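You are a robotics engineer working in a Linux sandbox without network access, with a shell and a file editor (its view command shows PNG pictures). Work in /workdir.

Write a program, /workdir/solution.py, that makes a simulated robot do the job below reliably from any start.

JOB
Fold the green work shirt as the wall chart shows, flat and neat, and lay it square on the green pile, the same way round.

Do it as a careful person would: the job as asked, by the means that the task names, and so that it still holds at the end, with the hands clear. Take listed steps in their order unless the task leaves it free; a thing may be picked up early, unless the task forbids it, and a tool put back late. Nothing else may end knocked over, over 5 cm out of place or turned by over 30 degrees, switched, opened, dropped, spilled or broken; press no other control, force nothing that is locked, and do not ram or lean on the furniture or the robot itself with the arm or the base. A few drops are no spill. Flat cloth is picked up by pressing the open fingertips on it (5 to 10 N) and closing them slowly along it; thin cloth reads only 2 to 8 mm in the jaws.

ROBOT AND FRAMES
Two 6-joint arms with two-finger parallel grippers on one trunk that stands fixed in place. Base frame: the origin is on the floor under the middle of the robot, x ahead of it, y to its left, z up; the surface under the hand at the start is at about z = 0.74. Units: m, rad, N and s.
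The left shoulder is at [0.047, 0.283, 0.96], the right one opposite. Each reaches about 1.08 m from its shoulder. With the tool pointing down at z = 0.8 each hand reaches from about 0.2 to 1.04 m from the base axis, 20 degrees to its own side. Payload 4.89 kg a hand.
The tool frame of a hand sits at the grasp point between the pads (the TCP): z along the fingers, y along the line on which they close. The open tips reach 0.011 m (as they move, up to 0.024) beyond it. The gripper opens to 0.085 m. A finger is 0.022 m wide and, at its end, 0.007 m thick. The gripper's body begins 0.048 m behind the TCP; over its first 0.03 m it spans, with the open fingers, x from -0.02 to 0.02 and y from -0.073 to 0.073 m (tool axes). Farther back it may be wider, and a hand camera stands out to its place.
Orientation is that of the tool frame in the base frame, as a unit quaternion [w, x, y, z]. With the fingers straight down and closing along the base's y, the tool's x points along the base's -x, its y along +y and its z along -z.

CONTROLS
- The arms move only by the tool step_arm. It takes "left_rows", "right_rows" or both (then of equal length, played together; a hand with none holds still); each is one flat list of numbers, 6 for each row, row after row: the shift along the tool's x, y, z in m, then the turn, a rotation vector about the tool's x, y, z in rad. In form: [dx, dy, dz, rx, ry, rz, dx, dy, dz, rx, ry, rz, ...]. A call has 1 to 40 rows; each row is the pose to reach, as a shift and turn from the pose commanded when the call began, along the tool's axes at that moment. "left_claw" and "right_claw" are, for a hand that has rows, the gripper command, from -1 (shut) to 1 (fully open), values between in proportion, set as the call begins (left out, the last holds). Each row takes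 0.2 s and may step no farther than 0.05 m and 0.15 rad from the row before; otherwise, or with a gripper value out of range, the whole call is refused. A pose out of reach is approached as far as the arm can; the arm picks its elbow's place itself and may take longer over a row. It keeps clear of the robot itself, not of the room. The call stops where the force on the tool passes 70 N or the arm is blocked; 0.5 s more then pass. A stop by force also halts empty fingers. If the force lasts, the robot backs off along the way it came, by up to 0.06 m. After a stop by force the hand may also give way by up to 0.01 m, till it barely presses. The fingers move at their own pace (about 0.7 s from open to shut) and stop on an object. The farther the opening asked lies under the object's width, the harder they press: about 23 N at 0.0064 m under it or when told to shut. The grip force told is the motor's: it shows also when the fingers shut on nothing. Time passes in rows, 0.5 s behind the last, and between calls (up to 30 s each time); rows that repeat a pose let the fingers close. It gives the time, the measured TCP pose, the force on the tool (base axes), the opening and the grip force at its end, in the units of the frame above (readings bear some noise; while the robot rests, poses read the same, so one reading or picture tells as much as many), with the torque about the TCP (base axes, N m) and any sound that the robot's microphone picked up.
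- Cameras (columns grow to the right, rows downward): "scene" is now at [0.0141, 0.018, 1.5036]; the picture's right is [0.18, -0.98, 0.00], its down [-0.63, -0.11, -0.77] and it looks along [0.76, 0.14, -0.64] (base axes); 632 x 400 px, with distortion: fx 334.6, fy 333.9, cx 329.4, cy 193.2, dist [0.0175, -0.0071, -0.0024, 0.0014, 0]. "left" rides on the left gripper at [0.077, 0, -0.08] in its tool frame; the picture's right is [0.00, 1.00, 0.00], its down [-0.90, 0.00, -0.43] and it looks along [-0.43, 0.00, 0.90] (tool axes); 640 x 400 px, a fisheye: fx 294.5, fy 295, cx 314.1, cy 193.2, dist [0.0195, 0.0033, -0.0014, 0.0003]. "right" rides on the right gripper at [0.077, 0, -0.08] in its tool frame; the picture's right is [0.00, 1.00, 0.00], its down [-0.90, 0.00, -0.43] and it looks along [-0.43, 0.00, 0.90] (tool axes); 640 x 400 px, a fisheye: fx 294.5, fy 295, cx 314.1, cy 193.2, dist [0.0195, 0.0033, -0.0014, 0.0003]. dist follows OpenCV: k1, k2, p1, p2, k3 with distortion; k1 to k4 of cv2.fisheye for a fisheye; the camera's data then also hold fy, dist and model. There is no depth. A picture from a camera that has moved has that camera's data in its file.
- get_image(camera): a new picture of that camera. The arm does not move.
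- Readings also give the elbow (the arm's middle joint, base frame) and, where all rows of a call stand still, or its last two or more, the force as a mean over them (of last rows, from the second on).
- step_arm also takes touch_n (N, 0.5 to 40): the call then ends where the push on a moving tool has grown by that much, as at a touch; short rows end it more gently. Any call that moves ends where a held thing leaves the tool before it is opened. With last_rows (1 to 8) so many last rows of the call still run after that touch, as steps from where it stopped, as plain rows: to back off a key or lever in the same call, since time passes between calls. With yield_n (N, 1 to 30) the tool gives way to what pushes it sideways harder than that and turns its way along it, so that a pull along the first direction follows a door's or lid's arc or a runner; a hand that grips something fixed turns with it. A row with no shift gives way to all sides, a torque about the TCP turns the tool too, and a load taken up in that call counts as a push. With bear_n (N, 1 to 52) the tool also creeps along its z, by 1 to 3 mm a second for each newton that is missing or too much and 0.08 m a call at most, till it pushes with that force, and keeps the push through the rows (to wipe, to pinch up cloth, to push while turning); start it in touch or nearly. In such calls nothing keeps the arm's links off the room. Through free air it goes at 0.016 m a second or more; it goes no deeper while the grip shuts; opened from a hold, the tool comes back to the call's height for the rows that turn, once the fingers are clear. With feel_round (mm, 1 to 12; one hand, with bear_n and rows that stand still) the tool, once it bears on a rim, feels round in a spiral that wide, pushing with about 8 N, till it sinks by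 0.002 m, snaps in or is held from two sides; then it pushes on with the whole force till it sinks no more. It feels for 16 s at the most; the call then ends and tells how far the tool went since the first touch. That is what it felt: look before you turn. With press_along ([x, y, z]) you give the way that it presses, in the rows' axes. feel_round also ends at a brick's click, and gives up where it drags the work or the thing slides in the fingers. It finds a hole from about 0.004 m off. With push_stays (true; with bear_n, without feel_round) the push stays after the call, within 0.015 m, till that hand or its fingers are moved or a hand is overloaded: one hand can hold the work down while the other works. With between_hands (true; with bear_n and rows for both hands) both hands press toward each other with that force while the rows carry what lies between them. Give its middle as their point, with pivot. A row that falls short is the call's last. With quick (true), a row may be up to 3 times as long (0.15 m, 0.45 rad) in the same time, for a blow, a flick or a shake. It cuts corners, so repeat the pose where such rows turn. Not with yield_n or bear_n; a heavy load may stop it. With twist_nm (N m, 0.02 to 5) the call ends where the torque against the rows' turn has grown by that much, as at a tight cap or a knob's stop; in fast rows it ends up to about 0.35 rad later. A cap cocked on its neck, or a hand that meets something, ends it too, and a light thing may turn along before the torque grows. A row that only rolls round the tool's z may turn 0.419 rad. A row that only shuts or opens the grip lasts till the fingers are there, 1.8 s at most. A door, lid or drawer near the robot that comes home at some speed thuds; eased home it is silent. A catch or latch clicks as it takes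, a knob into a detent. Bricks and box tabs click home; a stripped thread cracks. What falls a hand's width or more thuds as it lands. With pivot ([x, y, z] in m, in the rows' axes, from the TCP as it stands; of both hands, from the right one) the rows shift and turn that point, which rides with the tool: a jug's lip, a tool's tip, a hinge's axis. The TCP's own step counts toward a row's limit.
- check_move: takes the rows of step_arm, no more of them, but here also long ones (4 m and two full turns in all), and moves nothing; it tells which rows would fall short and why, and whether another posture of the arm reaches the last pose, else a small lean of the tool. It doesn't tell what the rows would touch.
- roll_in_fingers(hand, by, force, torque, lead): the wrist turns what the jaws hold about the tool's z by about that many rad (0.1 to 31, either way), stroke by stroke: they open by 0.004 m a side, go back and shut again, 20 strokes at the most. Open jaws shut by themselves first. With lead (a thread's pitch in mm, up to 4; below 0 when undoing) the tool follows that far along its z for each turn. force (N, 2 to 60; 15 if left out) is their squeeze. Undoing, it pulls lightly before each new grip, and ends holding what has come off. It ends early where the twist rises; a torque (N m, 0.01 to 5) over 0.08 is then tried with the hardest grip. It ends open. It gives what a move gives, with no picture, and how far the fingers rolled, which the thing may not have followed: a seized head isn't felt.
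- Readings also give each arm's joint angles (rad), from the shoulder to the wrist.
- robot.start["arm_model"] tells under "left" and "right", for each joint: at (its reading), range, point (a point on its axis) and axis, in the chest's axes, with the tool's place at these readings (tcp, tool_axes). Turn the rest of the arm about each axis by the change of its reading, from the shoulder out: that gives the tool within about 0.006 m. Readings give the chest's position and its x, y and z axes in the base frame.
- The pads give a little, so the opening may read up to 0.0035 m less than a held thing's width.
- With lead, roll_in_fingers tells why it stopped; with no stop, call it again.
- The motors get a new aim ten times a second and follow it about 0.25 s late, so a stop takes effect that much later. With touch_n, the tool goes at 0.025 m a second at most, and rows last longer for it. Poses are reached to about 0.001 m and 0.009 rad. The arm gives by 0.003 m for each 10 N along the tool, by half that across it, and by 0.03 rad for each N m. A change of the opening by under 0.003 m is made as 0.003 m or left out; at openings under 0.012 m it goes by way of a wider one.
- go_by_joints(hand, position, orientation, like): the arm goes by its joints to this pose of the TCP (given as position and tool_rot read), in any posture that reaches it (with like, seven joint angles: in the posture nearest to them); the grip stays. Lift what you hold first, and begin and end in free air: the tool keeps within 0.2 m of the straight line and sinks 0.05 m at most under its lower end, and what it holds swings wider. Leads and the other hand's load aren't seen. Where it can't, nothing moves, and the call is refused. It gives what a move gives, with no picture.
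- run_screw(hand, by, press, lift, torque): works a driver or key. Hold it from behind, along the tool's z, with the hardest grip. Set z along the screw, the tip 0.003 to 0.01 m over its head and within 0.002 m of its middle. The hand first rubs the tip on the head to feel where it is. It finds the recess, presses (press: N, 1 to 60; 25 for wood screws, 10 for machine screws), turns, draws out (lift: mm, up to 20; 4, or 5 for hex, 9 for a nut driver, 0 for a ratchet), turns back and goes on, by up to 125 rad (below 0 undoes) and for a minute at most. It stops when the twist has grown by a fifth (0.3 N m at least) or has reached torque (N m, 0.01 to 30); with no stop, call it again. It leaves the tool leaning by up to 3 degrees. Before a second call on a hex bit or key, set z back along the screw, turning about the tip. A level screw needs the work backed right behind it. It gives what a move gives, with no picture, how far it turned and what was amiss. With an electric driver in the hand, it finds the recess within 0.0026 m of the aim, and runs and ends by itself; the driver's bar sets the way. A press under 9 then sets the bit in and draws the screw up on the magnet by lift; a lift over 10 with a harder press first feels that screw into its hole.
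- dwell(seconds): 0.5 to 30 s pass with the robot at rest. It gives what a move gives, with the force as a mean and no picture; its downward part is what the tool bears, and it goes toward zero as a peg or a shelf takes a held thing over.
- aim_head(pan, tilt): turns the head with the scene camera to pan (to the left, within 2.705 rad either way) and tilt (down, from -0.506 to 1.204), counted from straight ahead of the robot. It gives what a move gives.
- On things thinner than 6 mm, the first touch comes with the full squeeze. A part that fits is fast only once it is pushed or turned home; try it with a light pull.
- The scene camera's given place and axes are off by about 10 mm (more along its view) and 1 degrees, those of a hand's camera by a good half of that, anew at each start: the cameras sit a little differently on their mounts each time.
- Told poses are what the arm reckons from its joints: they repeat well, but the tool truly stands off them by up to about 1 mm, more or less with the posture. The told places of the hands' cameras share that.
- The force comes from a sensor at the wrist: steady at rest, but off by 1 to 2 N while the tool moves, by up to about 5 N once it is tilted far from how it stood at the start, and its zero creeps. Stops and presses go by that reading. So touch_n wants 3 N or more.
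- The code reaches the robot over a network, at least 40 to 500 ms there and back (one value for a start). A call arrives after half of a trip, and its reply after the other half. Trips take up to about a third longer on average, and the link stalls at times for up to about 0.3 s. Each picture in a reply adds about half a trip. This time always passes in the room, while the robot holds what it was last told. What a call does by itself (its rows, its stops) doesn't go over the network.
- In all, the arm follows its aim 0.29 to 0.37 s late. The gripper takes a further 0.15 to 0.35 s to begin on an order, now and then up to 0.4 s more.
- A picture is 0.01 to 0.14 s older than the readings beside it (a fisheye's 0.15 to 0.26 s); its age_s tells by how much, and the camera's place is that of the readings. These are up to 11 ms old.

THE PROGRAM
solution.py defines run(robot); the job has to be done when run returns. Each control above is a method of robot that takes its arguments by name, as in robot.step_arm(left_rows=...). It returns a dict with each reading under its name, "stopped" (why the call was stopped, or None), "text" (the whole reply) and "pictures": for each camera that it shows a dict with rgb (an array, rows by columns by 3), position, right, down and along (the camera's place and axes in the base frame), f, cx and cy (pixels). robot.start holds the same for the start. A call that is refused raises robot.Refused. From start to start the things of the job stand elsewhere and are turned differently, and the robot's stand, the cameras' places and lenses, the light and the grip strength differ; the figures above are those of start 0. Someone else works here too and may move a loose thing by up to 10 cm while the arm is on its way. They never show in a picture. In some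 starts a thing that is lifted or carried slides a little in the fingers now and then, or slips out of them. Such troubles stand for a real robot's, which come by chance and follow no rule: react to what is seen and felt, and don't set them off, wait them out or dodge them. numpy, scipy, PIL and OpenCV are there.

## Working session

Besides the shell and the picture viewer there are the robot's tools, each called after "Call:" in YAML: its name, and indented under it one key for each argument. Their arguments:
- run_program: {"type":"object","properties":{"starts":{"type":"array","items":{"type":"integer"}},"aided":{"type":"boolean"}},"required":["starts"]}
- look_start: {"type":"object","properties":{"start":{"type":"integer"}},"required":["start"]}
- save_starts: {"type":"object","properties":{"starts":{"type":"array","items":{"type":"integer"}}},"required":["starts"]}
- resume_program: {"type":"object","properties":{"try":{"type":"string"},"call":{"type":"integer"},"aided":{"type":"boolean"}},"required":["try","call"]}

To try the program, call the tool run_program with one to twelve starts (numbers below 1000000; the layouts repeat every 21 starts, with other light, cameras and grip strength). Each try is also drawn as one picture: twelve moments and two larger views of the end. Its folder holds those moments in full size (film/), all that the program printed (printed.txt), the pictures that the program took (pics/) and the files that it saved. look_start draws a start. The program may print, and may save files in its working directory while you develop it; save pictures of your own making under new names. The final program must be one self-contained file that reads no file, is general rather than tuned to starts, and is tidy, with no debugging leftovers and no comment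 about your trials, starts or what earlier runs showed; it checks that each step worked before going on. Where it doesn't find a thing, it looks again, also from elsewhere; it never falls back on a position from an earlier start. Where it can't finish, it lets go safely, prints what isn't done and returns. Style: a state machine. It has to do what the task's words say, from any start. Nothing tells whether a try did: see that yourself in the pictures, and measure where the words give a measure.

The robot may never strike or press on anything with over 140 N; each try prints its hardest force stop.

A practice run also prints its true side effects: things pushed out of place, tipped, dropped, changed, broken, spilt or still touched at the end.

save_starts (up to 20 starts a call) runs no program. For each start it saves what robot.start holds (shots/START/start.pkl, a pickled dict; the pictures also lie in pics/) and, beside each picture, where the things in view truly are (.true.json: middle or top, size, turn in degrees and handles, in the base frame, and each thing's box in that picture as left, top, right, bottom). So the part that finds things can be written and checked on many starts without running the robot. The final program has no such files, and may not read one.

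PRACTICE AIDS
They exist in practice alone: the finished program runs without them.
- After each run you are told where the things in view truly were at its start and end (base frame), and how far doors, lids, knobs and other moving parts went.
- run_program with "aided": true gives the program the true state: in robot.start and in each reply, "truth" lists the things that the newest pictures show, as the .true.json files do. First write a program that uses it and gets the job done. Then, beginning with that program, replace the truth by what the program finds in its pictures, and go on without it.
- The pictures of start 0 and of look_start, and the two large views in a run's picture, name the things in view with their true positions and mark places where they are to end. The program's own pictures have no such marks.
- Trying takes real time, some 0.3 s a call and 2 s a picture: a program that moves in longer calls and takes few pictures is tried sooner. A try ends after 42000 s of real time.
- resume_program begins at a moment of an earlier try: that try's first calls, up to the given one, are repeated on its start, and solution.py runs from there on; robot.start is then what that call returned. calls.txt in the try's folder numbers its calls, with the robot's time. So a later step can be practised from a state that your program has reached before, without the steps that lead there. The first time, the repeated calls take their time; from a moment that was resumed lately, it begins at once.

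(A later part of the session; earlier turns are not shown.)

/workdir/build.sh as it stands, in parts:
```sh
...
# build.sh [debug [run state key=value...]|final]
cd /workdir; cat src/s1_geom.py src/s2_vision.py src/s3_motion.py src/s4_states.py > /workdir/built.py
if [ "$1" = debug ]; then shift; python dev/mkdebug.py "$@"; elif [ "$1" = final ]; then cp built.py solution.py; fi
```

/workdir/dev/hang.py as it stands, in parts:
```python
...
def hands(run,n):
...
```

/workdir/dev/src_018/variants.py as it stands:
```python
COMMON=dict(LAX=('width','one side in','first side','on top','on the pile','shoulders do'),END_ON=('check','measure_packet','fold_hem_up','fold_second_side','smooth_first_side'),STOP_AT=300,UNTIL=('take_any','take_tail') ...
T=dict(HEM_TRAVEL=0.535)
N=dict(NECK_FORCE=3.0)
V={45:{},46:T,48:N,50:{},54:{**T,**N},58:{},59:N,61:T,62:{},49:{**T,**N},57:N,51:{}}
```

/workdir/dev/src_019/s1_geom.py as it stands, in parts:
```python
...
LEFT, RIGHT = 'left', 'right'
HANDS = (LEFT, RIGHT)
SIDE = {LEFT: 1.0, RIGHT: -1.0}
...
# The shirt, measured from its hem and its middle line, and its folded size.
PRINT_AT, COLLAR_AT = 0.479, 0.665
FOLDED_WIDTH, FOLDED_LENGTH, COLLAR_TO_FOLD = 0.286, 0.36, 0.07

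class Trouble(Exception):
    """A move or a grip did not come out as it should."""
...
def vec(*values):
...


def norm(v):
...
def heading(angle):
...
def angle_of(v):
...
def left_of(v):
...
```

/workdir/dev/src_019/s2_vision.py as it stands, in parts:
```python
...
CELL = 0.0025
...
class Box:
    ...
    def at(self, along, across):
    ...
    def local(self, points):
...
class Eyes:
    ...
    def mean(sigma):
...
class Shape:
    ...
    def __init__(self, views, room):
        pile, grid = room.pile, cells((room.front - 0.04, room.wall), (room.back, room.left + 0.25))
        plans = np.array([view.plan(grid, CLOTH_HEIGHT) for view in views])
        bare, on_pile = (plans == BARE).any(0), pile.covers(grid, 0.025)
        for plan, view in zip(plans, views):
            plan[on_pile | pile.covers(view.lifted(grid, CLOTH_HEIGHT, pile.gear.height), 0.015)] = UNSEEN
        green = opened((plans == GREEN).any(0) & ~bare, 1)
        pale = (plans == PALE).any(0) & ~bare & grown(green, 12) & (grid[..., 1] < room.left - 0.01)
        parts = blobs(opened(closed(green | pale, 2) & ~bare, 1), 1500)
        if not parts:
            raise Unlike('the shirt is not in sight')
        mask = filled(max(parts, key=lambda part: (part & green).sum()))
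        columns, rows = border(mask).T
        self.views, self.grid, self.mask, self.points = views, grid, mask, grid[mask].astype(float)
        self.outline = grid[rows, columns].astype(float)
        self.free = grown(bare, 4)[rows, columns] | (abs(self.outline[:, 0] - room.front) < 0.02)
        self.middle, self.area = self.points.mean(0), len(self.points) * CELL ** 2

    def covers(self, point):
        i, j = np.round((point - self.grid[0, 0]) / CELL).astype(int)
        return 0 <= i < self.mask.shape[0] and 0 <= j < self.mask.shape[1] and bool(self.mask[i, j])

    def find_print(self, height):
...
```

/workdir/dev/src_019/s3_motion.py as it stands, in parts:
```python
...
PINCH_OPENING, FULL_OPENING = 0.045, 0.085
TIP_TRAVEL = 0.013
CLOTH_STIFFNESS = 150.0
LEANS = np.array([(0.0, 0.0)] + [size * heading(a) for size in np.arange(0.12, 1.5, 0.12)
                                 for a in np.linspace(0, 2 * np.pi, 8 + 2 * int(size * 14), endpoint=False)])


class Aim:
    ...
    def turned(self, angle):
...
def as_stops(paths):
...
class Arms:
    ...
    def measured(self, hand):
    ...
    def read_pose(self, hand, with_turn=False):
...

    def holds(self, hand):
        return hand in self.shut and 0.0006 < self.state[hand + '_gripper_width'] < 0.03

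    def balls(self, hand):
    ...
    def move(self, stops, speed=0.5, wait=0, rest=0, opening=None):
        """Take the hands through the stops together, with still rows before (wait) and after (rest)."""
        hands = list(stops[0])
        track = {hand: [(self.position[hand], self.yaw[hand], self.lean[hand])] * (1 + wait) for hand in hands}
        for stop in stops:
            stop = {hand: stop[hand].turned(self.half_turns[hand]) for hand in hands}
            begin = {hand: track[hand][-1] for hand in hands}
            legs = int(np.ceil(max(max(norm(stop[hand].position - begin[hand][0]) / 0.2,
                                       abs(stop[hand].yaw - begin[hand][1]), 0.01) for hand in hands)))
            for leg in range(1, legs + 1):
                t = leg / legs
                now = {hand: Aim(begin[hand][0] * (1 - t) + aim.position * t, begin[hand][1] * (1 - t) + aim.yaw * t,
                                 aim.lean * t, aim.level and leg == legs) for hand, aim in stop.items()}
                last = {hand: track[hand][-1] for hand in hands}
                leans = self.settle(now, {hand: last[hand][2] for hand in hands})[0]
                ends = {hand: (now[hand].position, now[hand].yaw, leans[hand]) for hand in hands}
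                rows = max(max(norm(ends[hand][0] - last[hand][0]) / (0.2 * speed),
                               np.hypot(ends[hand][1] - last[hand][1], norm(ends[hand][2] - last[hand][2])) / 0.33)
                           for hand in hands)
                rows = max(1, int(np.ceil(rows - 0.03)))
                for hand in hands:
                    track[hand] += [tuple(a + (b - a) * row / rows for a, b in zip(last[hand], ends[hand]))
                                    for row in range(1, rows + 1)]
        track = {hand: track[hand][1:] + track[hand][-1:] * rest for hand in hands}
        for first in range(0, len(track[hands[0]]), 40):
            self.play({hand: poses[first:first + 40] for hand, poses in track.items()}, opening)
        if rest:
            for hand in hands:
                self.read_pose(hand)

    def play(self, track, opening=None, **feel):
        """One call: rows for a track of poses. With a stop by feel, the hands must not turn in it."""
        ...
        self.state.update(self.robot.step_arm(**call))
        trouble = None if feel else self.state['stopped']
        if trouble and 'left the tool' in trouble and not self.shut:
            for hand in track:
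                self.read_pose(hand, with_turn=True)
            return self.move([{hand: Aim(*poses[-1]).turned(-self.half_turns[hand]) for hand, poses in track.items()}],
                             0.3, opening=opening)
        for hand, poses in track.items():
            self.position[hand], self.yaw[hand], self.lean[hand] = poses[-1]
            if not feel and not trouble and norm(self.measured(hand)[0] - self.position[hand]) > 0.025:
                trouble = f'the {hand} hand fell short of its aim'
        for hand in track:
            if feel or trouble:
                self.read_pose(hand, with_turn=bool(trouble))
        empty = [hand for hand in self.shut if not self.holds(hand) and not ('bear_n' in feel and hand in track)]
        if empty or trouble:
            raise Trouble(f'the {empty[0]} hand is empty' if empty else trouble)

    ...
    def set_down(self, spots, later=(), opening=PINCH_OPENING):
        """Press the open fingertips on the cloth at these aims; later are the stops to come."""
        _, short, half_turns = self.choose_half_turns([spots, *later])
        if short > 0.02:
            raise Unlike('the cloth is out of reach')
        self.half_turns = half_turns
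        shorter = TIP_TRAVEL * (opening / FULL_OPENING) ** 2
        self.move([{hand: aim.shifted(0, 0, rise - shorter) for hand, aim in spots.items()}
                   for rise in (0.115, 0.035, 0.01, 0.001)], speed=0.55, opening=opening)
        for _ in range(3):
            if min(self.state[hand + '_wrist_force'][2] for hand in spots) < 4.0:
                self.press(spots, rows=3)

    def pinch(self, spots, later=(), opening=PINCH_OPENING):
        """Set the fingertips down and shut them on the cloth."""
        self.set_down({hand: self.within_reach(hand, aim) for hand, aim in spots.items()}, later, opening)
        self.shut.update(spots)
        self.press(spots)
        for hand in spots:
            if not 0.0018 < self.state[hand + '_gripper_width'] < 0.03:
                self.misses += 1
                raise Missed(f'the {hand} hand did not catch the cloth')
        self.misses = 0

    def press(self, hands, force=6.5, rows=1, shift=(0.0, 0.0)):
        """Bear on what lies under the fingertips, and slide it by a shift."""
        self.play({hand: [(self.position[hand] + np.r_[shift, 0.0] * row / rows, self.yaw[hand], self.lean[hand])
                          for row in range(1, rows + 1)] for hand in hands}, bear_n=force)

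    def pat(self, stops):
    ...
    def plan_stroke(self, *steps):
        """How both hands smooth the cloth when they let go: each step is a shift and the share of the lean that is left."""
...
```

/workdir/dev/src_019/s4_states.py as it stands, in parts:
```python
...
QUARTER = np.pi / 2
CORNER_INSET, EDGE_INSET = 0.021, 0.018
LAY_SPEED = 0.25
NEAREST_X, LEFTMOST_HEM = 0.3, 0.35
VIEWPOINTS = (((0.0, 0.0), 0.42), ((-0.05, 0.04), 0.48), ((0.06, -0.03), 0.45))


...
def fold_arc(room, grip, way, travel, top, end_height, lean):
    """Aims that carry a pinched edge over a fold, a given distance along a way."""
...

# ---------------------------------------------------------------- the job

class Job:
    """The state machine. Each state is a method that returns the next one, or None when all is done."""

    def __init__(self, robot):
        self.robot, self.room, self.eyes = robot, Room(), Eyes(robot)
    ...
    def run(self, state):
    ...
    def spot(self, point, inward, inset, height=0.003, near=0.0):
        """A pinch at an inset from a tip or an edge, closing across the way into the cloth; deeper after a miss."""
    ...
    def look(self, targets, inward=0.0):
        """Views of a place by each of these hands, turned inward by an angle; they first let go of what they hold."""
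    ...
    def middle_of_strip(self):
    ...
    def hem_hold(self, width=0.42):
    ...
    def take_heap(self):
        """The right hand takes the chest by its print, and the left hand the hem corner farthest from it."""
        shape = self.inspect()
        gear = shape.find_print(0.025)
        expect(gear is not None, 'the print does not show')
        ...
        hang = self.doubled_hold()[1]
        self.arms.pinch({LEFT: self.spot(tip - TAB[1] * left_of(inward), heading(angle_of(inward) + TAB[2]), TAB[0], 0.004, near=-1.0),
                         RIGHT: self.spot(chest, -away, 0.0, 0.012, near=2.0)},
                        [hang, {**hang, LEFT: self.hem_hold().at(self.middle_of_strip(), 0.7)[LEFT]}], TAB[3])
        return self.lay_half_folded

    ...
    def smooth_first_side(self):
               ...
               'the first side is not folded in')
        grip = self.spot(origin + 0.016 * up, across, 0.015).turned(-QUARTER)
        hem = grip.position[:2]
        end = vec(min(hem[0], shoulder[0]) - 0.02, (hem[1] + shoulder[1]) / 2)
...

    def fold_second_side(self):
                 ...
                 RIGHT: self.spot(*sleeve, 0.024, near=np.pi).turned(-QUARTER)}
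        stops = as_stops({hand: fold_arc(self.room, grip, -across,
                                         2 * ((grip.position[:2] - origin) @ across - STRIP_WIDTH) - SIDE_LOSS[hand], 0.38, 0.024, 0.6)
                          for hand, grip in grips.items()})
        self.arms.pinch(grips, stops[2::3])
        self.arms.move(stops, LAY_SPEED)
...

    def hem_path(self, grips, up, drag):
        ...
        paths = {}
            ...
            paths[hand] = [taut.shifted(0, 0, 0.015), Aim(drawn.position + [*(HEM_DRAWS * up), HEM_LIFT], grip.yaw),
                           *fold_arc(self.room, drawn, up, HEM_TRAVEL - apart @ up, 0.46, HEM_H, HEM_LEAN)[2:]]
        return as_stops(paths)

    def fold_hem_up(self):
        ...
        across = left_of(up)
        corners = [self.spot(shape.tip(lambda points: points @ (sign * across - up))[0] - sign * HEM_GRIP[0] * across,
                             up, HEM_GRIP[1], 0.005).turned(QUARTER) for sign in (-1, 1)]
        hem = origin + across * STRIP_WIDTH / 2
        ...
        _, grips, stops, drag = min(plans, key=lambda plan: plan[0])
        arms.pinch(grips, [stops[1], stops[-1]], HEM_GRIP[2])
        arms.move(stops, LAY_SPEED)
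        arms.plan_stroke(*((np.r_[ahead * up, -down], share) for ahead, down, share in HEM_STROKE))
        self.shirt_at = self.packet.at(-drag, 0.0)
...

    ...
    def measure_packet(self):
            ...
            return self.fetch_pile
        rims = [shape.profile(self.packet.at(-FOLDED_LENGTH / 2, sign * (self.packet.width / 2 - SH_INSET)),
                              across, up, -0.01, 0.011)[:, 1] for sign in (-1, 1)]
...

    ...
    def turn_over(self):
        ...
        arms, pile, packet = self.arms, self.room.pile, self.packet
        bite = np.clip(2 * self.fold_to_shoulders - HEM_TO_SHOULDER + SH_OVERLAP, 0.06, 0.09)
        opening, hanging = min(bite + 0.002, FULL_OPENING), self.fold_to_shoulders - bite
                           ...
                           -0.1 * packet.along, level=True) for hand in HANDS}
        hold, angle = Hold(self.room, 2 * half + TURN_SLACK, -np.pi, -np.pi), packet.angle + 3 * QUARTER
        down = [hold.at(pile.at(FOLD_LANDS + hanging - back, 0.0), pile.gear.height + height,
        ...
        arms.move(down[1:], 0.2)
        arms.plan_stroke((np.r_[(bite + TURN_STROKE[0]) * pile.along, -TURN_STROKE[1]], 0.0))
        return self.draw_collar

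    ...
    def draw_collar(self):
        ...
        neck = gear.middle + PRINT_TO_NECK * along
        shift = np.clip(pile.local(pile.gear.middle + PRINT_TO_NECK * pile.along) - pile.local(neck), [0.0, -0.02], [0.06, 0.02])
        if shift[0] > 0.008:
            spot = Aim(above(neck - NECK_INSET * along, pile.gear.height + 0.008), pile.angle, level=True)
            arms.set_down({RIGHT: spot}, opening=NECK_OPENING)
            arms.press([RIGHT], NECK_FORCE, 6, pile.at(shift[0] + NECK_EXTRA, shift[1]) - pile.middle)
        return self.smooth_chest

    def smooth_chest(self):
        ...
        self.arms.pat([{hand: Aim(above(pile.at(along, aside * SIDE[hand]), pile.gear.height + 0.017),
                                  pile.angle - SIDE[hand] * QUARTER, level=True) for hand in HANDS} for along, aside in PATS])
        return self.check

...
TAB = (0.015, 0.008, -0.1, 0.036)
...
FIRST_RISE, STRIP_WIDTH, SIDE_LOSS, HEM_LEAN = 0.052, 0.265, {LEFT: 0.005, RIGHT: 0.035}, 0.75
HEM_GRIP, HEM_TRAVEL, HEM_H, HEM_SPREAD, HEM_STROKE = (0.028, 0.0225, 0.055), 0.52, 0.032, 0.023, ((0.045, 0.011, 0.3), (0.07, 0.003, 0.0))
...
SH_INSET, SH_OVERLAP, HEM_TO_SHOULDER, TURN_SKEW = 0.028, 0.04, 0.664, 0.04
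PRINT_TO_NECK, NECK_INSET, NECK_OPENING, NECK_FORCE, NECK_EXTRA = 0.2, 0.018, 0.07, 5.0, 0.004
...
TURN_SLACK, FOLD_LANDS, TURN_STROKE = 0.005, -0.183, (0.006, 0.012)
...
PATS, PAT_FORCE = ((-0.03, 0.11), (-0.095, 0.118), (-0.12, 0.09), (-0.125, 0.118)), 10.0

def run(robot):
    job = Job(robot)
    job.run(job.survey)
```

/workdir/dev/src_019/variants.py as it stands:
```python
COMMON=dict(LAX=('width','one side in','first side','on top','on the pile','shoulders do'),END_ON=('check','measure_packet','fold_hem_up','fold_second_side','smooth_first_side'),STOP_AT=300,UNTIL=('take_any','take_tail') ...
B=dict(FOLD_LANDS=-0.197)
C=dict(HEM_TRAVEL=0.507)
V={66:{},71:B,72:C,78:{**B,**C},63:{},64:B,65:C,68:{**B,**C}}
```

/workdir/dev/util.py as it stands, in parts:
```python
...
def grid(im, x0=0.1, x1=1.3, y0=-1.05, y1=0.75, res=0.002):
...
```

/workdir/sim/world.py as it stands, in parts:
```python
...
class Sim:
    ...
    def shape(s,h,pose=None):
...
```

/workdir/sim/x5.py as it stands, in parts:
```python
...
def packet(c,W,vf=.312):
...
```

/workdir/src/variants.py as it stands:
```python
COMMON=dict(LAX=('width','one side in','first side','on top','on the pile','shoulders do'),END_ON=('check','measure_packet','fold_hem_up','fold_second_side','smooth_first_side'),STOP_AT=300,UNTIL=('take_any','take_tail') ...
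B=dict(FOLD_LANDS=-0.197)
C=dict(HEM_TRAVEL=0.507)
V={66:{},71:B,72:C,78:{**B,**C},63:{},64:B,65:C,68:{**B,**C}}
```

```bash
cd /workdir/dev; cat ck.py; echo ----; cat fin.py | head -60; echo ----; grep -h "left the tool" ../runs/01[789]*/log.txt | cut -c1-160 | head -20; cat mkdebug.py
```

```text
"""ck.py prefix: what the checks measure in real runs"""
from fin import *
def views(run,state,k=0,count=2):
    if not frozen(run,state,0): return None
    R=Light(run,state,k); ns=[n for n in sorted(R.F) if n>R.n and R.state.get(n)==state and 'scene' not in R.F[n]][:count]
    return (R,[R.view(n) for n in ns],ns) if ns else None
if __name__=='__main__':
  for pre in sys.argv[1:]:
    for d in sorted(glob.glob(f'/workdir/runs/{pre}*')):
        run=d.split('/')[-1]; out=[]
        def tryit(f):
            try: f()
            except Unlike as e: out.append('UNLIKE '+str(e))
        def a():
            g=views(run,'smooth_first_side',0,1)
            if not g: return
            R,V,_=g; s=Shape(V,R.room); o,up,ac=R.job.measure_from_hem(s)
            out.append('first %.3f'%((s.tip(lambda p:p@(ac-up))[0]-o)@ac))
        def b():
            g=views(run,'fold_second_side')
            if not g: return
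            R,V,_=g; s=Shape(V,R.room); o,up,ac=R.job.measure_from_hem(s)
            c=s.tip(lambda p:p@(ac-up))[0]; sl=s.tip(lambda p:p@(ac+.25*up))[0]; pr=s.find_print(CLOTH_HEIGHT)
            out.append('| corner %.3f sleeve %.3f at %.3f print %s'%((c-o)@ac,(sl-o)@ac,(sl-o)@up,pr and pr.middle.round(2)))
        def c():
            g=views(run,'fold_hem_up')
            if not g: return
            R,V,_=g; s=Shape(V,R.room); o,up,ac=R.job.measure_from_hem(s); w=s.profile(o,up,ac,.03,.45)[:,1]
            out.append('| n %d w %s dev90 %.3f'%(len(w),np.percentile(w,[0,50,100]).round(3),np.percentile(abs(w-STRIP_WIDTH),90)))
        def e():
            g=views(run,'check')
            if not g: return
            R,V,ns=g; pile=R.room.pile; grid=cells(pile.middle-.3,pile.middle+.3); gear=find_print(V,grid,pile.gear.height+.02)
            if not gear: out.append('| no gear'); return
            fp=footprint(V,grid,gear.height)
            out.append('| gear %s (pile %s) h %.3f spin %s out %s top %.3f'%(pile.local(gear.middle).round(3),pile.local(pile.gear.middle).round(3),gear.height-pile.gear.height,None if gear.spin is None else round(np.degrees(gear.angle_near(pile.angle)-pile.angle),1),[int((fp&~pile.covers(grid,m)).sum()*CELL**2*1e6) for m in(.015,.025,.035)],R.T[ns[0]]['top_z']-.779))
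        for f in(a,b,c,e): tryit(f)
        print(run,*out,flush=True)
----
"""fin.py run,run,... : the close-ups of the check, in the pile's frame, with the pile's outline."""
from stage import *
def frozen(run,name,k=-1):
    rs=[r for r in (eval(l,{"array":lambda x:("__arr__",x)}) for l in open(f'/workdir/runs/{run}/states.txt')) if r[1]==name]
    return rs[k] if rs else None
def thaw(o):
    if isinstance(o,tuple) and o and o[0]=='__obj__':
        x=globals()[o[1]].__new__(globals()[o[1]]); x.__dict__.update({k:thaw(v) for k,v in o[2].items()}); return x
    if isinstance(o,tuple) and o and o[0]=='__arr__': return np.array(o[1])
    if type(o) is dict: return {k:thaw(v) for k,v in o.items()}
    return o
class Light:
    """A run read from its states.txt (also a resumed one)."""
    def __init__(s,run,name='check',k=-1):
        s.run=run; s.F=files(run); s.n,_,job,room=frozen(run,name,k); s.job,s.room=thaw(job),thaw(room)
        s.T={}; s.state={}; s.pinch={}; n=0
        for l in open(f'/workdir/runs/{run}/log.txt'):
            m=re.match(r'#(\d+) (\S+)',l)
            if m:
                n=int(m[1]); s.state[n]=m[2]
                if n-1 in s.T: s.T[n]=s.T[n-1]
            if l.startswith('     T') and 'own_corners' in l: s.T[n]=ast.literal_eval(l[7:])
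            if l.startswith('     pinch'): s.pinch[n+1]=eval(l[11:])
    def view(s,n):
        c=s.F[n][:-4].split('_')[-1]; return View(c,load(s.F[n][:-4]),s.job.eyes.mounts[c],np.array(s.job.eyes.first[c].wood))
def framed(v,box,h,k=1000,hx=.25,hy=.22):
    px,py=int(2*hx*k),int(2*hy*k); a,b=np.meshgrid((px/2-np.arange(px))/k,(py/2-np.arange(py))/k,indexing='ij')
    g=(box.middle+a[...,None]*box.along+b[...,None]*box.across).astype('f4'); u,w=v.pixels(np.dstack([g,np.full((px,py),TABLE+h,'f4')]))
    im=np.ascontiguousarray(np.clip(cv2.remap(v.picture['rgb'],u,w,cv2.INTER_CUBIC)*(185/np.exp(v.wood[2])),0,255).astype('u1')[...,::-1])
    p=lambda a,b:(int(round(py/2-b*k)),int(round(px/2-a*k)))
    return im,p
if __name__=='__main__':
    ims=[]; o=dict(name='check',k=-1,h=.05,which=(-2,-1),cols=4); o.update(eval(sys.argv[2]) if len(sys.argv)>2 else {})
    for run in sys.argv[1].split(','):
        if not frozen(run,o['name'],o['k']): continue
        R=Light(run,o['name'],o['k']); pile=R.room.pile; ns=[n for n in looks(R,o['name'],o['k'])]; T=R.T.get(ns[-1])
        for i in o['which']:
            im,p=framed(R.view(ns[i]),pile,o['h'])
            for a in(-1,1):
                for b in(-1,1): cv2.line(im,p(a*.18,b*.143),p(a*.15,b*.143),(0,255,255),1); cv2.line(im,p(a*.18,b*.143),p(a*.18,b*.113),(0,255,255),1)
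            if T:
                for q in T['own_corners']+[T['neck']]: cv2.circle(im,p(*pile.local(vec(*q[:2]))),2,(0,0,255),-1)
            cv2.putText(im,f"{run} #{ns[i]} top {T['top_z']-.779:.3f}" if T else run,(4,14),0,.5,(0,255,255),1); ims.append(im)
        if T: print(run,ns,'own',[[*np.round(pile.local(vec(*q[:2])),3).tolist(),round(q[2]-.779,3)] for q in T['own_corners']+[T['neck']]],'corners',np.round(pile.local(np.array(T['corners'])[:,:2]),3).tolist())
    sheet(ims,o['cols'])
----
#145 return_pile step_arm rows=5 {} t=308.1 wall=8357 stopped=stopped in row 3 (right hand): the held thing left the tool; the commanded pose is now the measure
#135 return_pile step_arm rows=5 {} t=229.5 wall=6846 stopped=stopped in row 3 (right hand): the held thing left the tool; the commanded pose is now the measure
#140 return_pile step_arm rows=5 {} t=241.8 wall=6988 stopped=stopped in row 3 (right hand): the held thing left the tool; the commanded pose is now the measure
#128 return_pile step_arm rows=5 {} t=222.8 wall=6836 stopped=stopped in row 3 (right hand): the held thing left the tool; the commanded pose is now the measure
#134 return_pile step_arm rows=5 {'right_claw': 1.0} t=235.3 wall=10889 stopped=stopped in row 3 (right hand): the held thing left the tool; the commanded pose 
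#115 return_pile step_arm rows=5 {'right_claw': 1.0} t=225.9 wall=11516 stopped=stopped in row 3 (right hand): the held thing left the tool; the commanded pose 
#91 smooth_chest step_arm rows=3 {'quick': True, 'left_claw': 0.0588235294117645, 'right_claw': 0.0588235294117645} t=163.2 wall=9377 stopped=stopped in row 3 (
#116 return_pile step_arm rows=5 {'right_claw': 1.0} t=199.7 wall=10302 stopped=stopped in row 3 (right hand): the held thing left the tool; the commanded pose 
#124 return_pile step_arm rows=5 {'right_claw': 1.0} t=210.4 wall=10882 stopped=stopped in row 3 (right hand): the held thing left the tool; the commanded pose 
#143 return_pile step_arm rows=5 {'right_claw': 1.0} t=250.8 wall=13428 stopped=stopped in row 3 (right hand): the held thing left the tool; the commanded pose 
#134 return_pile step_arm rows=5 {'right_claw': 1.0} t=281.9 wall=14330 stopped=stopped in row 3 (right hand): the held thing left the tool; the commanded pose 
#134 return_pile step_arm rows=5 {'right_claw': 1.0} t=287.0 wall=14579 stopped=stopped in row 3 (right hand): the held thing left the tool; the commanded pose 
"""mkdebug.py [run state[:k] key=value ...]: debug build; with a run, one that resumes at the k-th entry of a state."""
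import pickle,sys,ast,os
G={}; exec(open('/workdir/src/variants.py').read(),G)
import json,glob
def heap(n):
    for f in sorted(glob.glob(f'/workdir/shots/{n%21}/pics/*true.json')):
        d=json.load(open(f)); d=d if isinstance(d,list) else d.get('things',d)
        for t in d:
            if t['name']=='green work shirt': return tuple(t['centre'][:2])
V={heap(n):v for n,v in G['V'].items()}
assert len(V)==len(G['V'])
res=None; C=G['COMMON']
if len(sys.argv)>2:
    name,_,k=sys.argv[2].partition(':')
    res=[r for r in (eval(l,{"array":lambda x:("__arr__",x)}) for l in open(f'/workdir/runs/{sys.argv[1]}/states.txt')) if r[1]==name][int(k or 0)]
    print('resume',sys.argv[1],'call',res[0])
    for a in sys.argv[3:]:
        k,v=a.split('=',1)
        try: C[k]=eval(v,{})
        except Exception: C[k]=v
STATES='survey take_heap take_any take_packet take_tail pinch_tail lay_diagonal take_collar hand_over take_hem lay_half_folded take_second_corner hang_by_hem swap_hands take_shoulder lay_face_down smooth_first_side fold_second_side fold_hem_up measure_packet make_room fetch_pile turn_over draw_collar smooth_chest check return_pile clear_up'.split()+G.get('MORE',[])
d=open('/workdir/src/s9_debug.py').read().replace('exec(_VARIANTS)',f"VARIANTS = {V!r}\nCOMMON = {C!r}\nRESUME = {res!r}\nSTATES = {STATES!r}")
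d=d.replace('exec(_EXTRA)',open('/workdir/src/extra.py').read())
open('/workdir/solution.py','w').write(open('/workdir/built.py').read()+d); print('starts',list(G['V']))
```

```bash
cd /workdir/sim; ls; cat four.sh; wc -l *.py; cd ../dev; cat f3.py; cat endkin.py
```

```text
cloth.py
dbg.py
ends.py
four.sh
go.py
jit.py
kern.py
var.py
world.py
x0.py
x1.py
x2.py
x3.py
x4.py
x5.py
#!/bin/bash
# four.sh "a,b" "c,d" args...
a=$1; b=$2; shift; shift
(python go.py $a "$@" > /tmp/o1 2>&1 & python go.py $b "$@" > /tmp/o2 2>&1; wait); cat /tmp/o1 /tmp/o2 | grep -v '^ *[0-9.]* [a-z_]* $\|^room\|0.52[0-9] {\|^Not done' | cut -c1-220
   57 cloth.py
    6 dbg.py
    8 ends.py
  116 go.py
  148 jit.py
  172 kern.py
    5 var.py
  255 world.py
   28 x0.py
   32 x1.py
   23 x2.py
   23 x3.py
   13 x4.py
   36 x5.py
  922 total
"""f3.py prefix: truth in the pile's frame from turn_over on, call by call"""
import sys,re,glob,numpy as np
for run in sys.argv[1:]:
  for d in sorted(glob.glob(f'/workdir/runs/{run}*')):
    S=[eval(l,{"array":lambda x:("__arr__",x)}) for l in open(d+'/states.txt')]
    S=[s for s in S if s[1]=='turn_over']
    if not S: continue
    n,_,job,room=S[-1]; p=room[2]['pile'][2]
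    a=p['angle']; A=np.array([[np.cos(a),np.sin(a)],[-np.sin(a),np.cos(a)]]); c=np.array(p['middle'][1]); k=0; print(d.split('/')[-1]); last=None
    for l in open(d+'/log.txt'):
        m=re.match(r'#(\d+) (\S+) (\S+) rows=(\d+) (\{.*\})',l)
        if m: k,st,what,arg=int(m[1]),m[2],m[3],m[5]; H=''
        if k<=n+1: continue
        if st in('check','return_pile'): break
        s=l.strip()
        m=re.match(r'(left|right) (\[.*?\]) F (\[.*?\]) w (\S+)',s)
        if m: q=np.array(eval(m[2])); H+=' %s %s z%.3f F%s w%s'%(m[1][0],((q[:2]-c)@A.T).round(3),q[2]-.779,np.r_[A@np.array(eval(m[3]))[:2],eval(m[3])[2]].round(1),m[4])
        if s.startswith("T {'name': 'green work") and what=='step_arm':
            T=eval(s[2:]); C=(np.array(T['corners'])[:,:2]-c)@A.T; C=C[np.lexsort((C[:,1],C[:,0]>0))]; O=(np.array(T['own_corners'])[:,:2]-c)@A.T
            print('  ',k,st[:6],'fold',C[:2,0].round(3),'sh',C[2:,0].round(3),'neck',((np.array(T['neck'][:2])-c)@A.T).round(3),'z%.3f'%(T['neck'][2]-.779),'hem',O[:2,0].round(3),'mid %.3f'%((np.array(T['centre'][:2])-c)@A[0]),'top %.3f'%(T['top_z']-.779),H)
"""kinematics of the end phase with ideal perception in all layouts"""
import sys,os,pickle
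G={}; exec(''.join(open('/workdir/src/'+f).read() for f in('s1_geom.py','s2_vision.py','s3_motion.py','s4_states.py')),G); globals().update(G)
L={0:(.34,.43,(.68,-.424),-5),1:(.39,.08,(.748,-.757),-4),2:(.29,.08,(.565,-.752),13),3:(.29,.38,(.585,-.416),-10),4:(.24,.43,(.566,-.399),-10),5:(.19,.38,(.464,-.38),0),6:(.34,.33,(.657,-.50),-10),7:(.24,.48,(.503,-.384),-1),8:(.19,.38,(.566,-.456),-7),9:(.44,.03,(.771,-.797),3),10:(.19,.38,(.56,-.416),20),11:(.39,.18,(.731,-.606),14),12:(.29,.18,(.611,-.627),-2),13:(.29,.38,(.559,-.472),7),14:(.24,.33,(.462,-.44),-1),15:(.29,.38,(.667,-.446),-4),16:(.34,.33,(.626,-.529),11),17:(.19,.38,(.484,-.481),8),18:(.34,.43,(.599,-.332),-1),19:(.34,.33,(.685,-.51),11),20:(.24,.33,(.597,-.516),7)}
class Bot:
    class Refused(Exception): pass
    start={h+k:v for h,y in((LEFT,.24),(RIGHT,-.2)) for k,v in(('_position',vec(.5,y,1.1)),('_tool_rot',[0,0,1,0]),('_gripper_width',.005),('_wrist_force',[0,0,5.]))}
    start['time']=0
G['Eyes']=lambda r:None
def trial(n,shift=(0,0),dyaw=0,verbose=False,why=False):
    xf,yp,pc,yaw=L[n]; job=Job(Bot); room=job.room; arms=job.arms
    room.front,room.back,room.wall,room.left,room.tall=xf,xf+.79,yp-1.034,yp+.004,yp+.175
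    a=np.radians(yaw+dyaw); pc=vec(*pc)+shift; room.pile=Box(pc,a,.36,.286,Print(pc-.027*heading(a),.034,a)); W={}; now=['']; rows=[0]
    def play(track,opening=None,**feel):
        for i in range(len(next(iter(track.values())))):
            rows[0]+=1; old={h:(arms.position[h],arms.yaw[h],arms.lean[h]) for h in HANDS}
            for t in(.5,1):
                B={}; w=W.setdefault(now[0],dict(apart=9,clear=9,stretch=0,near=9,side=0,roll=0))
                for h in HANDS:
                    p,y,l=[o+(q-o)*t for o,q in zip(old[h],track[h][i])] if h in track else old[h]
                    b,st,sw,ro=[x[0] for x in arm_shape(h,p,tool_frame(y,l)[None])]; B[h]=b
                    ro+=2*np.pi*np.round((angle_of(p-arm_base(h))-y-ro)/(2*np.pi))
                    c=room.clearance(b[2:-1])-BALL_RADII[2:-1]
                    if why and c.min()<-.005: print(now[0],h,c.argmin()+2,b[c.argmin()+2].round(2),c.min().round(3),p.round(2),round(y,2),l.round(2))
                    w['clear']=min(w['clear'],(room.clearance(b[2:-1])-BALL_RADII[2:-1]).min()); w['stretch']=max(w['stretch'],st); w['near']=min(w['near'],st); w['side']=max(w['side'],abs(sw)); w['roll']=max(w['roll'],abs(ro))
                D=np.linalg.norm(B[LEFT][:,None]-B[RIGHT],axis=2)-BALL_RADII[:,None]-BALL_RADII; w['apart']=min(w['apart'],D.min())
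            for h in track: arms.position[h],arms.yaw[h],arms.lean[h]=track[h][i]
            if verbose: print(now[0],{h:(arms.position[h].round(2).tolist(),round(arms.yaw[h],2),arms.lean[h].round(2).tolist()) for h in HANDS},round(D.min(),3),np.unravel_index(D.argmin(),D.shape))
    arms.play=play; arms.read_pose=lambda *a,**k:None
    class Flat:
        def __init__(s,origin,w): s.o,s.w=origin,w
        def profile(s,*a): return np.array([(t,s.w) for t in np.arange(.03,.45,.01)])
        def edge(s,o,al,*a): return o,al
        def tip(s,score,reach=0):
            P=np.array([s.o,s.o+[s.w,0.012]]); return P[np.argmax(score(P))],None
    end=job.side_hold(.62)[1]; origin=vec(end[0]-.025,end[1]+.31-.002); up=vec(0,-1.); across=vec(1.,0); out=[]
    job.shirt_at=origin+.33*up+.13*across
    def inspect():
        arms.move([{hand: vantage(hand, job.shirt_at + [0.0, 0.17 * SIDE[hand]], -SIDE[hand]*QUARTER) for hand in HANDS}]); now[0]='hem'
        return Flat(origin,.255)
    job.inspect=inspect; job.measure_from_hem=lambda s:(origin,up,across); now[0]='pre'
    job.fold_hem_up(); mid=job.shirt_at.copy(); drag=mid[1]-(origin[1]-.485)
    def pop():
        job.look_at_pile(); p=room.pile
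        return Print(p.gear.middle-.025*p.along,.05,p.gear.spin),None
    job.print_on_pile=pop
    def look(t,i=0.):
        stop={hand: vantage(hand, vec(*target), -SIDE[hand]*i) for hand,target in t.items()}
        if any(h in arms.shut or arms.height(h)<.15 for h in stop): arms.let_go(list(stop),[stop])
        else: arms.half_turns.update(dict.fromkeys(stop,0.)); arms.move([stop])
    job.look=look
    try:
        for _ in range(6):
            now[0]='measure'; look({LEFT:mid+[0,.12],RIGHT:(mid+[0,-.25]+room.pile.middle)/2},QUARTER); job.packet=Box(mid,-QUARTER,.36,.275)
            if job.lack_of_room()>.025: now[0]='room'; out.append('room%.2f'%job.lack_of_room()); job.make_room(); mid=job.shirt_at; look({LEFT:mid+[0,.12],RIGHT:(mid+[0,-.25]+room.pile.middle)/2},QUARTER)
            elif norm(job.shift_into_reach())>.025: now[0]='fetch'; out.append('fetch%s'%job.shift_into_reach().round(2)); job.fetch_pile()
            else: break
        out.append('gap%.2f'%(mid[1]-.18-room.right()))
        job.fold_to_shoulders=.353
        now[0]='turn'; job.turn_over(); now[0]='draw'; job.draw_collar(); now[0]='pat'; job.smooth_chest(); now[0]='check'; job.look_at_pile()
        while job.pile_is_away(): now[0]='back'; job.slide_pile(job.pile_home-room.pile.middle,.5); job.look_at_pile()
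    except Unlike as e: out.append('UNLIKE '+now[0]+' '+str(e))
    bad=[f'{s}:{k}={v:.3f}' for s,w in W.items() for k,v in w.items() if dict(apart=v<.012,clear=v<-.001,stretch=v>.807,near=v<.19,side=v>.89,roll=v>3.0)[k]]
    print(n,'drag%.2f'%drag,*out,'rows',rows[0],'|',*bad,flush=True)
if __name__=='__main__':
    o=eval(sys.argv[2]) if len(sys.argv)>2 else {}
    for n in eval(sys.argv[1]): trial(n,**o)
```

```bash
cd /workdir/dev; python ck.py 017 018 019 2>&1 | sed 's/^\(\S*\) .*| gear/\1 gear/' | grep gear
```

```text
017_start22 gear [-0.043  0.006] (pile [-0.027  0.   ]) h 0.030 spin 5.8 out [5318, 2462, 1637] top 0.034
017_start23 gear [-0.04   0.017] (pile [-0.027  0.   ]) h 0.030 spin 5.6 out [7868, 4493, 1762] top 0.045
017_start30 gear [-0.04   0.009] (pile [-0.027 -0.   ]) h 0.020 spin -3.6 out [3175, 1412, 231] top 0.057
017_start32 gear [-0.021 -0.006] (pile [-0.027 -0.   ]) h 0.040 spin 5.4 out [0, 0, 0] top 0.068
017_start34 gear [-0.041 -0.016] (pile [-0.027 -0.   ]) h 0.032 spin 6.1 out [5150, 3787, 3400] top 0.041
017_start35 gear [-0.044  0.009] (pile [-0.027 -0.   ]) h 0.028 spin 4.1 out [0, 0, 0] top 0.039
018_start46 gear [-0.052 -0.001] (pile [-0.027 -0.   ]) h 0.036 spin 2.6 out [0, 0, 0] top 0.035
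018_start48 gear [-0.046 -0.002] (pile [-0.027 -0.   ]) h 0.030 spin 4.8 out [0, 0, 0] top 0.036
018_start49 gear [-0.053  0.013] (pile [-0.027  0.   ]) h 0.026 spin 5.6 out [1618, 1018, 762] top 0.034
018_start54 gear [-0.046  0.006] (pile [-0.027  0.   ]) h 0.030 spin 5.6 out [0, 0, 0] top 0.033
018_start58 gear [-0.043  0.009] (pile [-0.027  0.   ]) h 0.034 spin -0.7 out [0, 0, 0] top 0.033
018_start59 gear [-0.055  0.005] (pile [-0.027  0.   ]) h 0.036 spin 1.1 out [125, 106, 106] top 0.038
018_start61 gear [-0.045 -0.011] (pile [-0.027  0.   ]) h 0.030 spin 4.6 out [0, 0, 0] top 0.038
018_start62 gear [-0.05  -0.003] (pile [-0.027  0.   ]) h 0.030 spin 2.1 out [0, 0, 0] top 0.038
019_start63 gear [-0.036  0.011] (pile [-0.027  0.   ]) h 0.032 spin 1.6 out [0, 0, 0] top 0.033
019_start66 gear [-0.039  0.009] (pile [-0.027 -0.   ]) h 0.024 spin -0.7 out [218, 0, 0] top 0.030
019_start78 gear [-0.042  0.012] (pile [-0.027  0.   ]) h 0.032 spin 1.1 out [6, 0, 0] top 0.031
```

```bash
cd /workdir; cat > dev/edit21.py <<'E'
def sub(f,*pairs):
    s=open(f).read()
    for a,b in pairs:
        assert s.count(a)==1,(f,a,s.count(a))
        s=s.replace(a,b)
    open(f,'w').write(s)
sub('src/s1_geom.py',
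('''PRINT_AT, COLLAR_AT = 0.479, 0.665
''','''PRINT_AT, COLLAR_AT, PRINT_TO_NECK = 0.479, 0.665, 0.2
'''))
sub('src/s2_vision.py',
('''        self.views, self.grid, self.mask, self.points = views, grid, mask, grid[mask].astype(float)
        self.outline = grid[rows, columns].astype(float)
''','''        self.views, self.points, self.outline = views, grid[mask].astype(float), grid[rows, columns].astype(float)
'''),
('''        self.middle, self.area = self.points.mean(0), len(self.points) * CELL ** 2

    def covers(self, point):
        i, j = np.round((point - self.grid[0, 0]) / CELL).astype(int)
        return 0 <= i < self.mask.shape[0] and 0 <= j < self.mask.shape[1] and bool(self.mask[i, j])
''','''        self.middle = self.points.mean(0)
'''))
sub('src/s3_motion.py',
('''TIP_TRAVEL = 0.013
CLOTH_STIFFNESS = 150.0
''','''TIP_TRAVEL = 0.013
PINCH_FORCE, PAT_FORCE, RUB = 6.5, 10.0, 0.0012
CLOTH_STIFFNESS = 150.0
MOST_ROWS = 11
'''),
('''    def holds(self, hand):
        return hand in self.shut and 0.0006 < self.state[hand + '_gripper_width'] < 0.03
''','''    def row(self, hand, shift):
        """A pose for a track: the hand as it is, moved by a level shift."""
        return self.position[hand] + np.r_[shift, 0.0], self.yaw[hand], self.lean[hand]

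    def width(self, hand):
        return self.state[hand + '_gripper_width']

    def holds(self, hand):
        return hand in self.shut and 0.0006 < self.width(hand) < 0.03
'''),
('''        """Take the hands through the stops together, with still rows before (wait) and after (rest)."""
''','''        """Take the hands through the stops together, with still rows before (wait) and after (rest).

        The way is played in short calls, so that the grips are checked often.
        """
'''),
('''        for first in range(0, len(track[hands[0]]), 40):
            self.play({hand: poses[first:first + 40] for hand, poses in track.items()}, opening)
        if rest:
            for hand in hands:
                self.read_pose(hand)
''','''        count = len(track[hands[0]])
        for part in np.array_split(range(count), np.ceil(count / MOST_ROWS)):
            self.play({hand: [poses[row] for row in part] for hand, poses in track.items()}, opening)
        for hand in hands:
            short = norm(self.measured(hand)[0] - self.position[hand]) > 0.025
            if rest or short:
                self.read_pose(hand, with_turn=short)
            if short:
                raise Trouble(f'the {hand} hand fell short of its aim')
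'''),
('''            self.position[hand], self.yaw[hand], self.lean[hand] = poses[-1]
            if not feel and not trouble and norm(self.measured(hand)[0] - self.position[hand]) > 0.025:
                trouble = f'the {hand} hand fell short of its aim'
        for hand in track:
            if feel or trouble:
''','''            self.position[hand], self.yaw[hand], self.lean[hand] = poses[-1]
            if feel or trouble:
'''),
('''for rise in (0.115, 0.035, 0.01, 0.001)], speed''','''for rise in (0.115, 0.035, 0.01, 0.0)], speed'''),
('''                self.press(spots, rows=3)
''','''                self.press(spots, PINCH_FORCE, 3)
'''),
('''        """Set the fingertips down and shut them on the cloth."""
''','''        """Set the fingertips down and shut them on the cloth, rubbing it a little meanwhile."""
'''),
('''        self.press(spots)
        for hand in spots:
            if not 0.0018 < self.state[hand + '_gripper_width'] < 0.03:
''','''        for rubs in (max(3, round(opening / 0.017)), 3, 3):
            if max(map(self.width, spots)) > 0.014:
                self.play({hand: [self.row(hand, rub * heading(self.yaw[hand])) for rub in (RUB, 0.0) * rubs]
                           for hand in spots}, bear_n=PINCH_FORCE)
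        for hand in spots:
            if not 0.0018 < self.width(hand) < 0.03:
'''),
('''    def press(self, hands, force=6.5, rows=1, shift=(0.0, 0.0)):
        """Bear on what lies under the fingertips, and slide it by a shift."""
        self.play({hand: [(self.position[hand] + np.r_[shift, 0.0] * row / rows, self.yaw[hand], self.lean[hand])
                          for row in range(1, rows + 1)] for hand in hands}, bear_n=force)
''','''    def press(self, hands, force, rows=1, shift=(0.0, 0.0)):
        """Bear on what lies under the fingertips, and slide it by a shift."""
        self.play({hand: [self.row(hand, vec(*shift) * row / rows) for row in range(1, rows + 1)] for hand in hands},
                  bear_n=force)
'''))
sub('src/s4_states.py',
('''CORNER_INSET, EDGE_INSET = 0.021, 0.018
LAY_SPEED = 0.25
NEAREST_X, LEFTMOST_HEM = 0.3, 0.35
VIEWPOINTS = (((0.0, 0.0), 0.42), ((-0.05, 0.04), 0.48), ((0.06, -0.03), 0.45))
''','''CORNER_INSET, EDGE_INSET, SIDE_INSET = 0.021, 0.018, 0.028
LAY_SPEED = 0.25
NEAREST_X, LEFTMOST_HEM = 0.3, 0.35

# Where a hand looks from, as (shift, height); the later ones are for a second look.
VIEWPOINTS = (((0.0, 0.0), 0.42), ((-0.05, 0.04), 0.48), ((0.06, -0.03), 0.45))

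# The sides: how much more the first is folded in at the hem than at the shoulder, the width aimed at, and the
# length that the second fold's bend takes up at each hand.
FIRST_RISE, STRIP_WIDTH, SIDE_LOSS = 0.052, 0.265, {LEFT: 0.005, RIGHT: 0.035}

# The hem: how high it is lifted, how far that draws the shirt along, how far it is carried over, and by how much
# the hands part to keep it taut.
HEM_LIFT, HEM_DRAWS, HEM_TRAVEL, HEM_SPREAD = 0.27, 0.11, 0.52, 0.023

# Laying the packet on the pile: where its fold lands along the pile, by how much the hands are turned against the
# packet's twist, and their way as (distance before its end, height, lean).
FOLD_LANDS, TURN_SKEW = -0.183, 0.04
TURN_PATH = ((0.345, 0.326, 0.0), (0.275, 0.28, 0.0), (0.183, 0.22, 0.1), (0.097, 0.15, 0.3), (0.035, 0.08, 0.55),
             (0.0, 0.036, 0.7))

# Where the shirt is patted flat on the pile: along its middle line, and as (along, aside) by both hands.
MIDDLE_PATS = (-0.03, -0.085, -0.13)
SIDE_PATS = ((-0.03, 0.11), (-0.095, 0.118), (-0.12, 0.09), (-0.125, 0.118))
'''),
('''# ---------------------------------------------------------------- the job

''','''# ---------------------------------------------------------------- the job

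MOST_FAILURES, MOST_TIME = 6, 600


'''),
('''        self.arms.pinch({LEFT: self.spot(tip - TAB[1] * left_of(inward), heading(angle_of(inward) + TAB[2]), TAB[0], 0.004, near=-1.0),
                         RIGHT: self.spot(chest, -away, 0.0, 0.012, near=2.0)},
                        [hang, {**hang, LEFT: self.hem_hold().at(self.middle_of_strip(), 0.7)[LEFT]}], TAB[3])
''','''        corner = self.spot(tip - 0.008 * left_of(inward), heading(angle_of(inward) - 0.1), 0.015, 0.004, near=-1.0)
        self.arms.pinch({LEFT: corner, RIGHT: self.spot(chest, -away, 0.0, 0.012, near=2.0)},
                        [hang, {**hang, LEFT: self.hem_hold().at(self.middle_of_strip(), 0.7)[LEFT]}], 0.036)
'''),
('''        grip = self.spot(origin + 0.016 * up, across, 0.015).turned(-QUARTER)
''','''        grip = self.spot(origin + 0.016 * up, across, 0.015, 0.0045).turned(-QUARTER)
'''),
('''        stops = as_stops({hand: fold_arc(self.room, grip, -across,
                                         2 * ((grip.position[:2] - origin) @ across - STRIP_WIDTH) - SIDE_LOSS[hand], 0.38, 0.024, 0.6)
                          for hand, grip in grips.items()})
''','''        flaps = {hand: (grip.position[:2] - origin) @ across - STRIP_WIDTH for hand, grip in grips.items()}
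        stops = as_stops({hand: fold_arc(self.room, grip, -across, 2 * flaps[hand] - SIDE_LOSS[hand], 0.38, 0.024, 0.6)
                          for hand, grip in grips.items()})
'''),
('0.46, HEM_H, HEM_LEAN)','0.46, 0.032, 0.75)'),
('''sign * HEM_GRIP[0] * across,
                             up, HEM_GRIP[1], 0.005)''','''sign * SIDE_INSET * across,
                             up, 0.0225, 0.005)'''),
('stops[-1]], HEM_GRIP[2])','stops[-1]], 0.055)'),
('''arms.plan_stroke(*((np.r_[ahead * up, -down], share) for ahead, down, share in HEM_STROKE))''',
 '''arms.plan_stroke((np.r_[0.045 * up, -0.011], 0.3), (np.r_[0.07 * up, -0.003], 0.0))'''),
('(self.packet.width / 2 - SH_INSET)','(self.packet.width / 2 - SIDE_INSET)'),
('2 * self.fold_to_shoulders - HEM_TO_SHOULDER + SH_OVERLAP, 0.06','2 * self.fold_to_shoulders - COLLAR_AT + 0.041, 0.06'),
('packet.width / 2 - SH_INSET','packet.width / 2 - SIDE_INSET'),
('2 * half + TURN_SLACK','2 * half + 0.005'),
('(bite + TURN_STROKE[0]) * pile.along, -TURN_STROKE[1]]','(bite + 0.006) * pile.along, -0.012]'),
('''        shift = np.clip(pile.local(pile.gear.middle + PRINT_TO_NECK * pile.along) - pile.local(neck), [0.0, -0.02], [0.06, 0.02])
''','''        goal = pile.gear.middle + PRINT_TO_NECK * pile.along
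        shift = np.clip(pile.local(goal) - pile.local(neck), [0.0, -0.02], [0.06, 0.02])
'''),
('neck - NECK_INSET * along','neck - EDGE_INSET * along'),
('opening=NECK_OPENING','opening=0.07'),
('NECK_FORCE, 6, pile.at(shift[0] + NECK_EXTRA,','5.0, 6, pile.at(shift[0] + 0.004,'),
('''pile.angle - SIDE[hand] * QUARTER, level=True) for hand in HANDS} for along, aside in PATS])''',
 '''pile.angle - SIDE[hand] * QUARTER, level=True) for hand in HANDS}
                       for along, aside in SIDE_PATS])'''),
)
s=open('src/s4_states.py').read(); a=s.index('TAB = ('); b=s.index('def run(robot):\n    job')
open('src/s4_states.py','w').write(s[:a]+s[b:])
E
python dev/edit21.py && ./build.sh && python -m pyflakes built.py; awk 'length>120{print FILENAME":"FNR": "length}' built.py; grep -n "\.area\|\.mask\|shape.grid" src/*.py dev/stage.py dev/fin.py sim/go.py | head; sed -n 1,255p sim/world.py | grep -n "bear" 
```

```text
built.py:512: 124
built.py:784: 124
built.py:916: 124
built.py:936: 124
built.py:1033: 126
built.py:1209: 122
built.py:1298: 126
built.py:1330: 123
built.py:1360: 127
built.py:1388: 121
built.py:1398: 122
built.py:1408: 128
built.py:1419: 126
built.py:1463: 131
146:    def step_arm(s,quick=False,bear_n=None,touch_n=None,press_along=None,**k):
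147:        rows={h:np.reshape(k[h+'_rows'],(-1,6)) for h in HANDS if h+'_rows' in k}; m=3 if quick else 1; n=len(next(iter(rows.values()))); assert 1<=n<=40 and not(quick and bear_n)
152:        if bear_n:
154:                go=[h for h in rows if abs(s.press(h,s.cmd[h])-bear_n)>1]
157:                    p,R=s.cmd[h]; s.cmd[h]=(p+R@(vec(0,0,1) if press_along is None else vec(*press_along))*(.0004 if s.press(h,s.cmd[h])<bear_n else -.0004),R)
python3.13: No module named pyflakes
```

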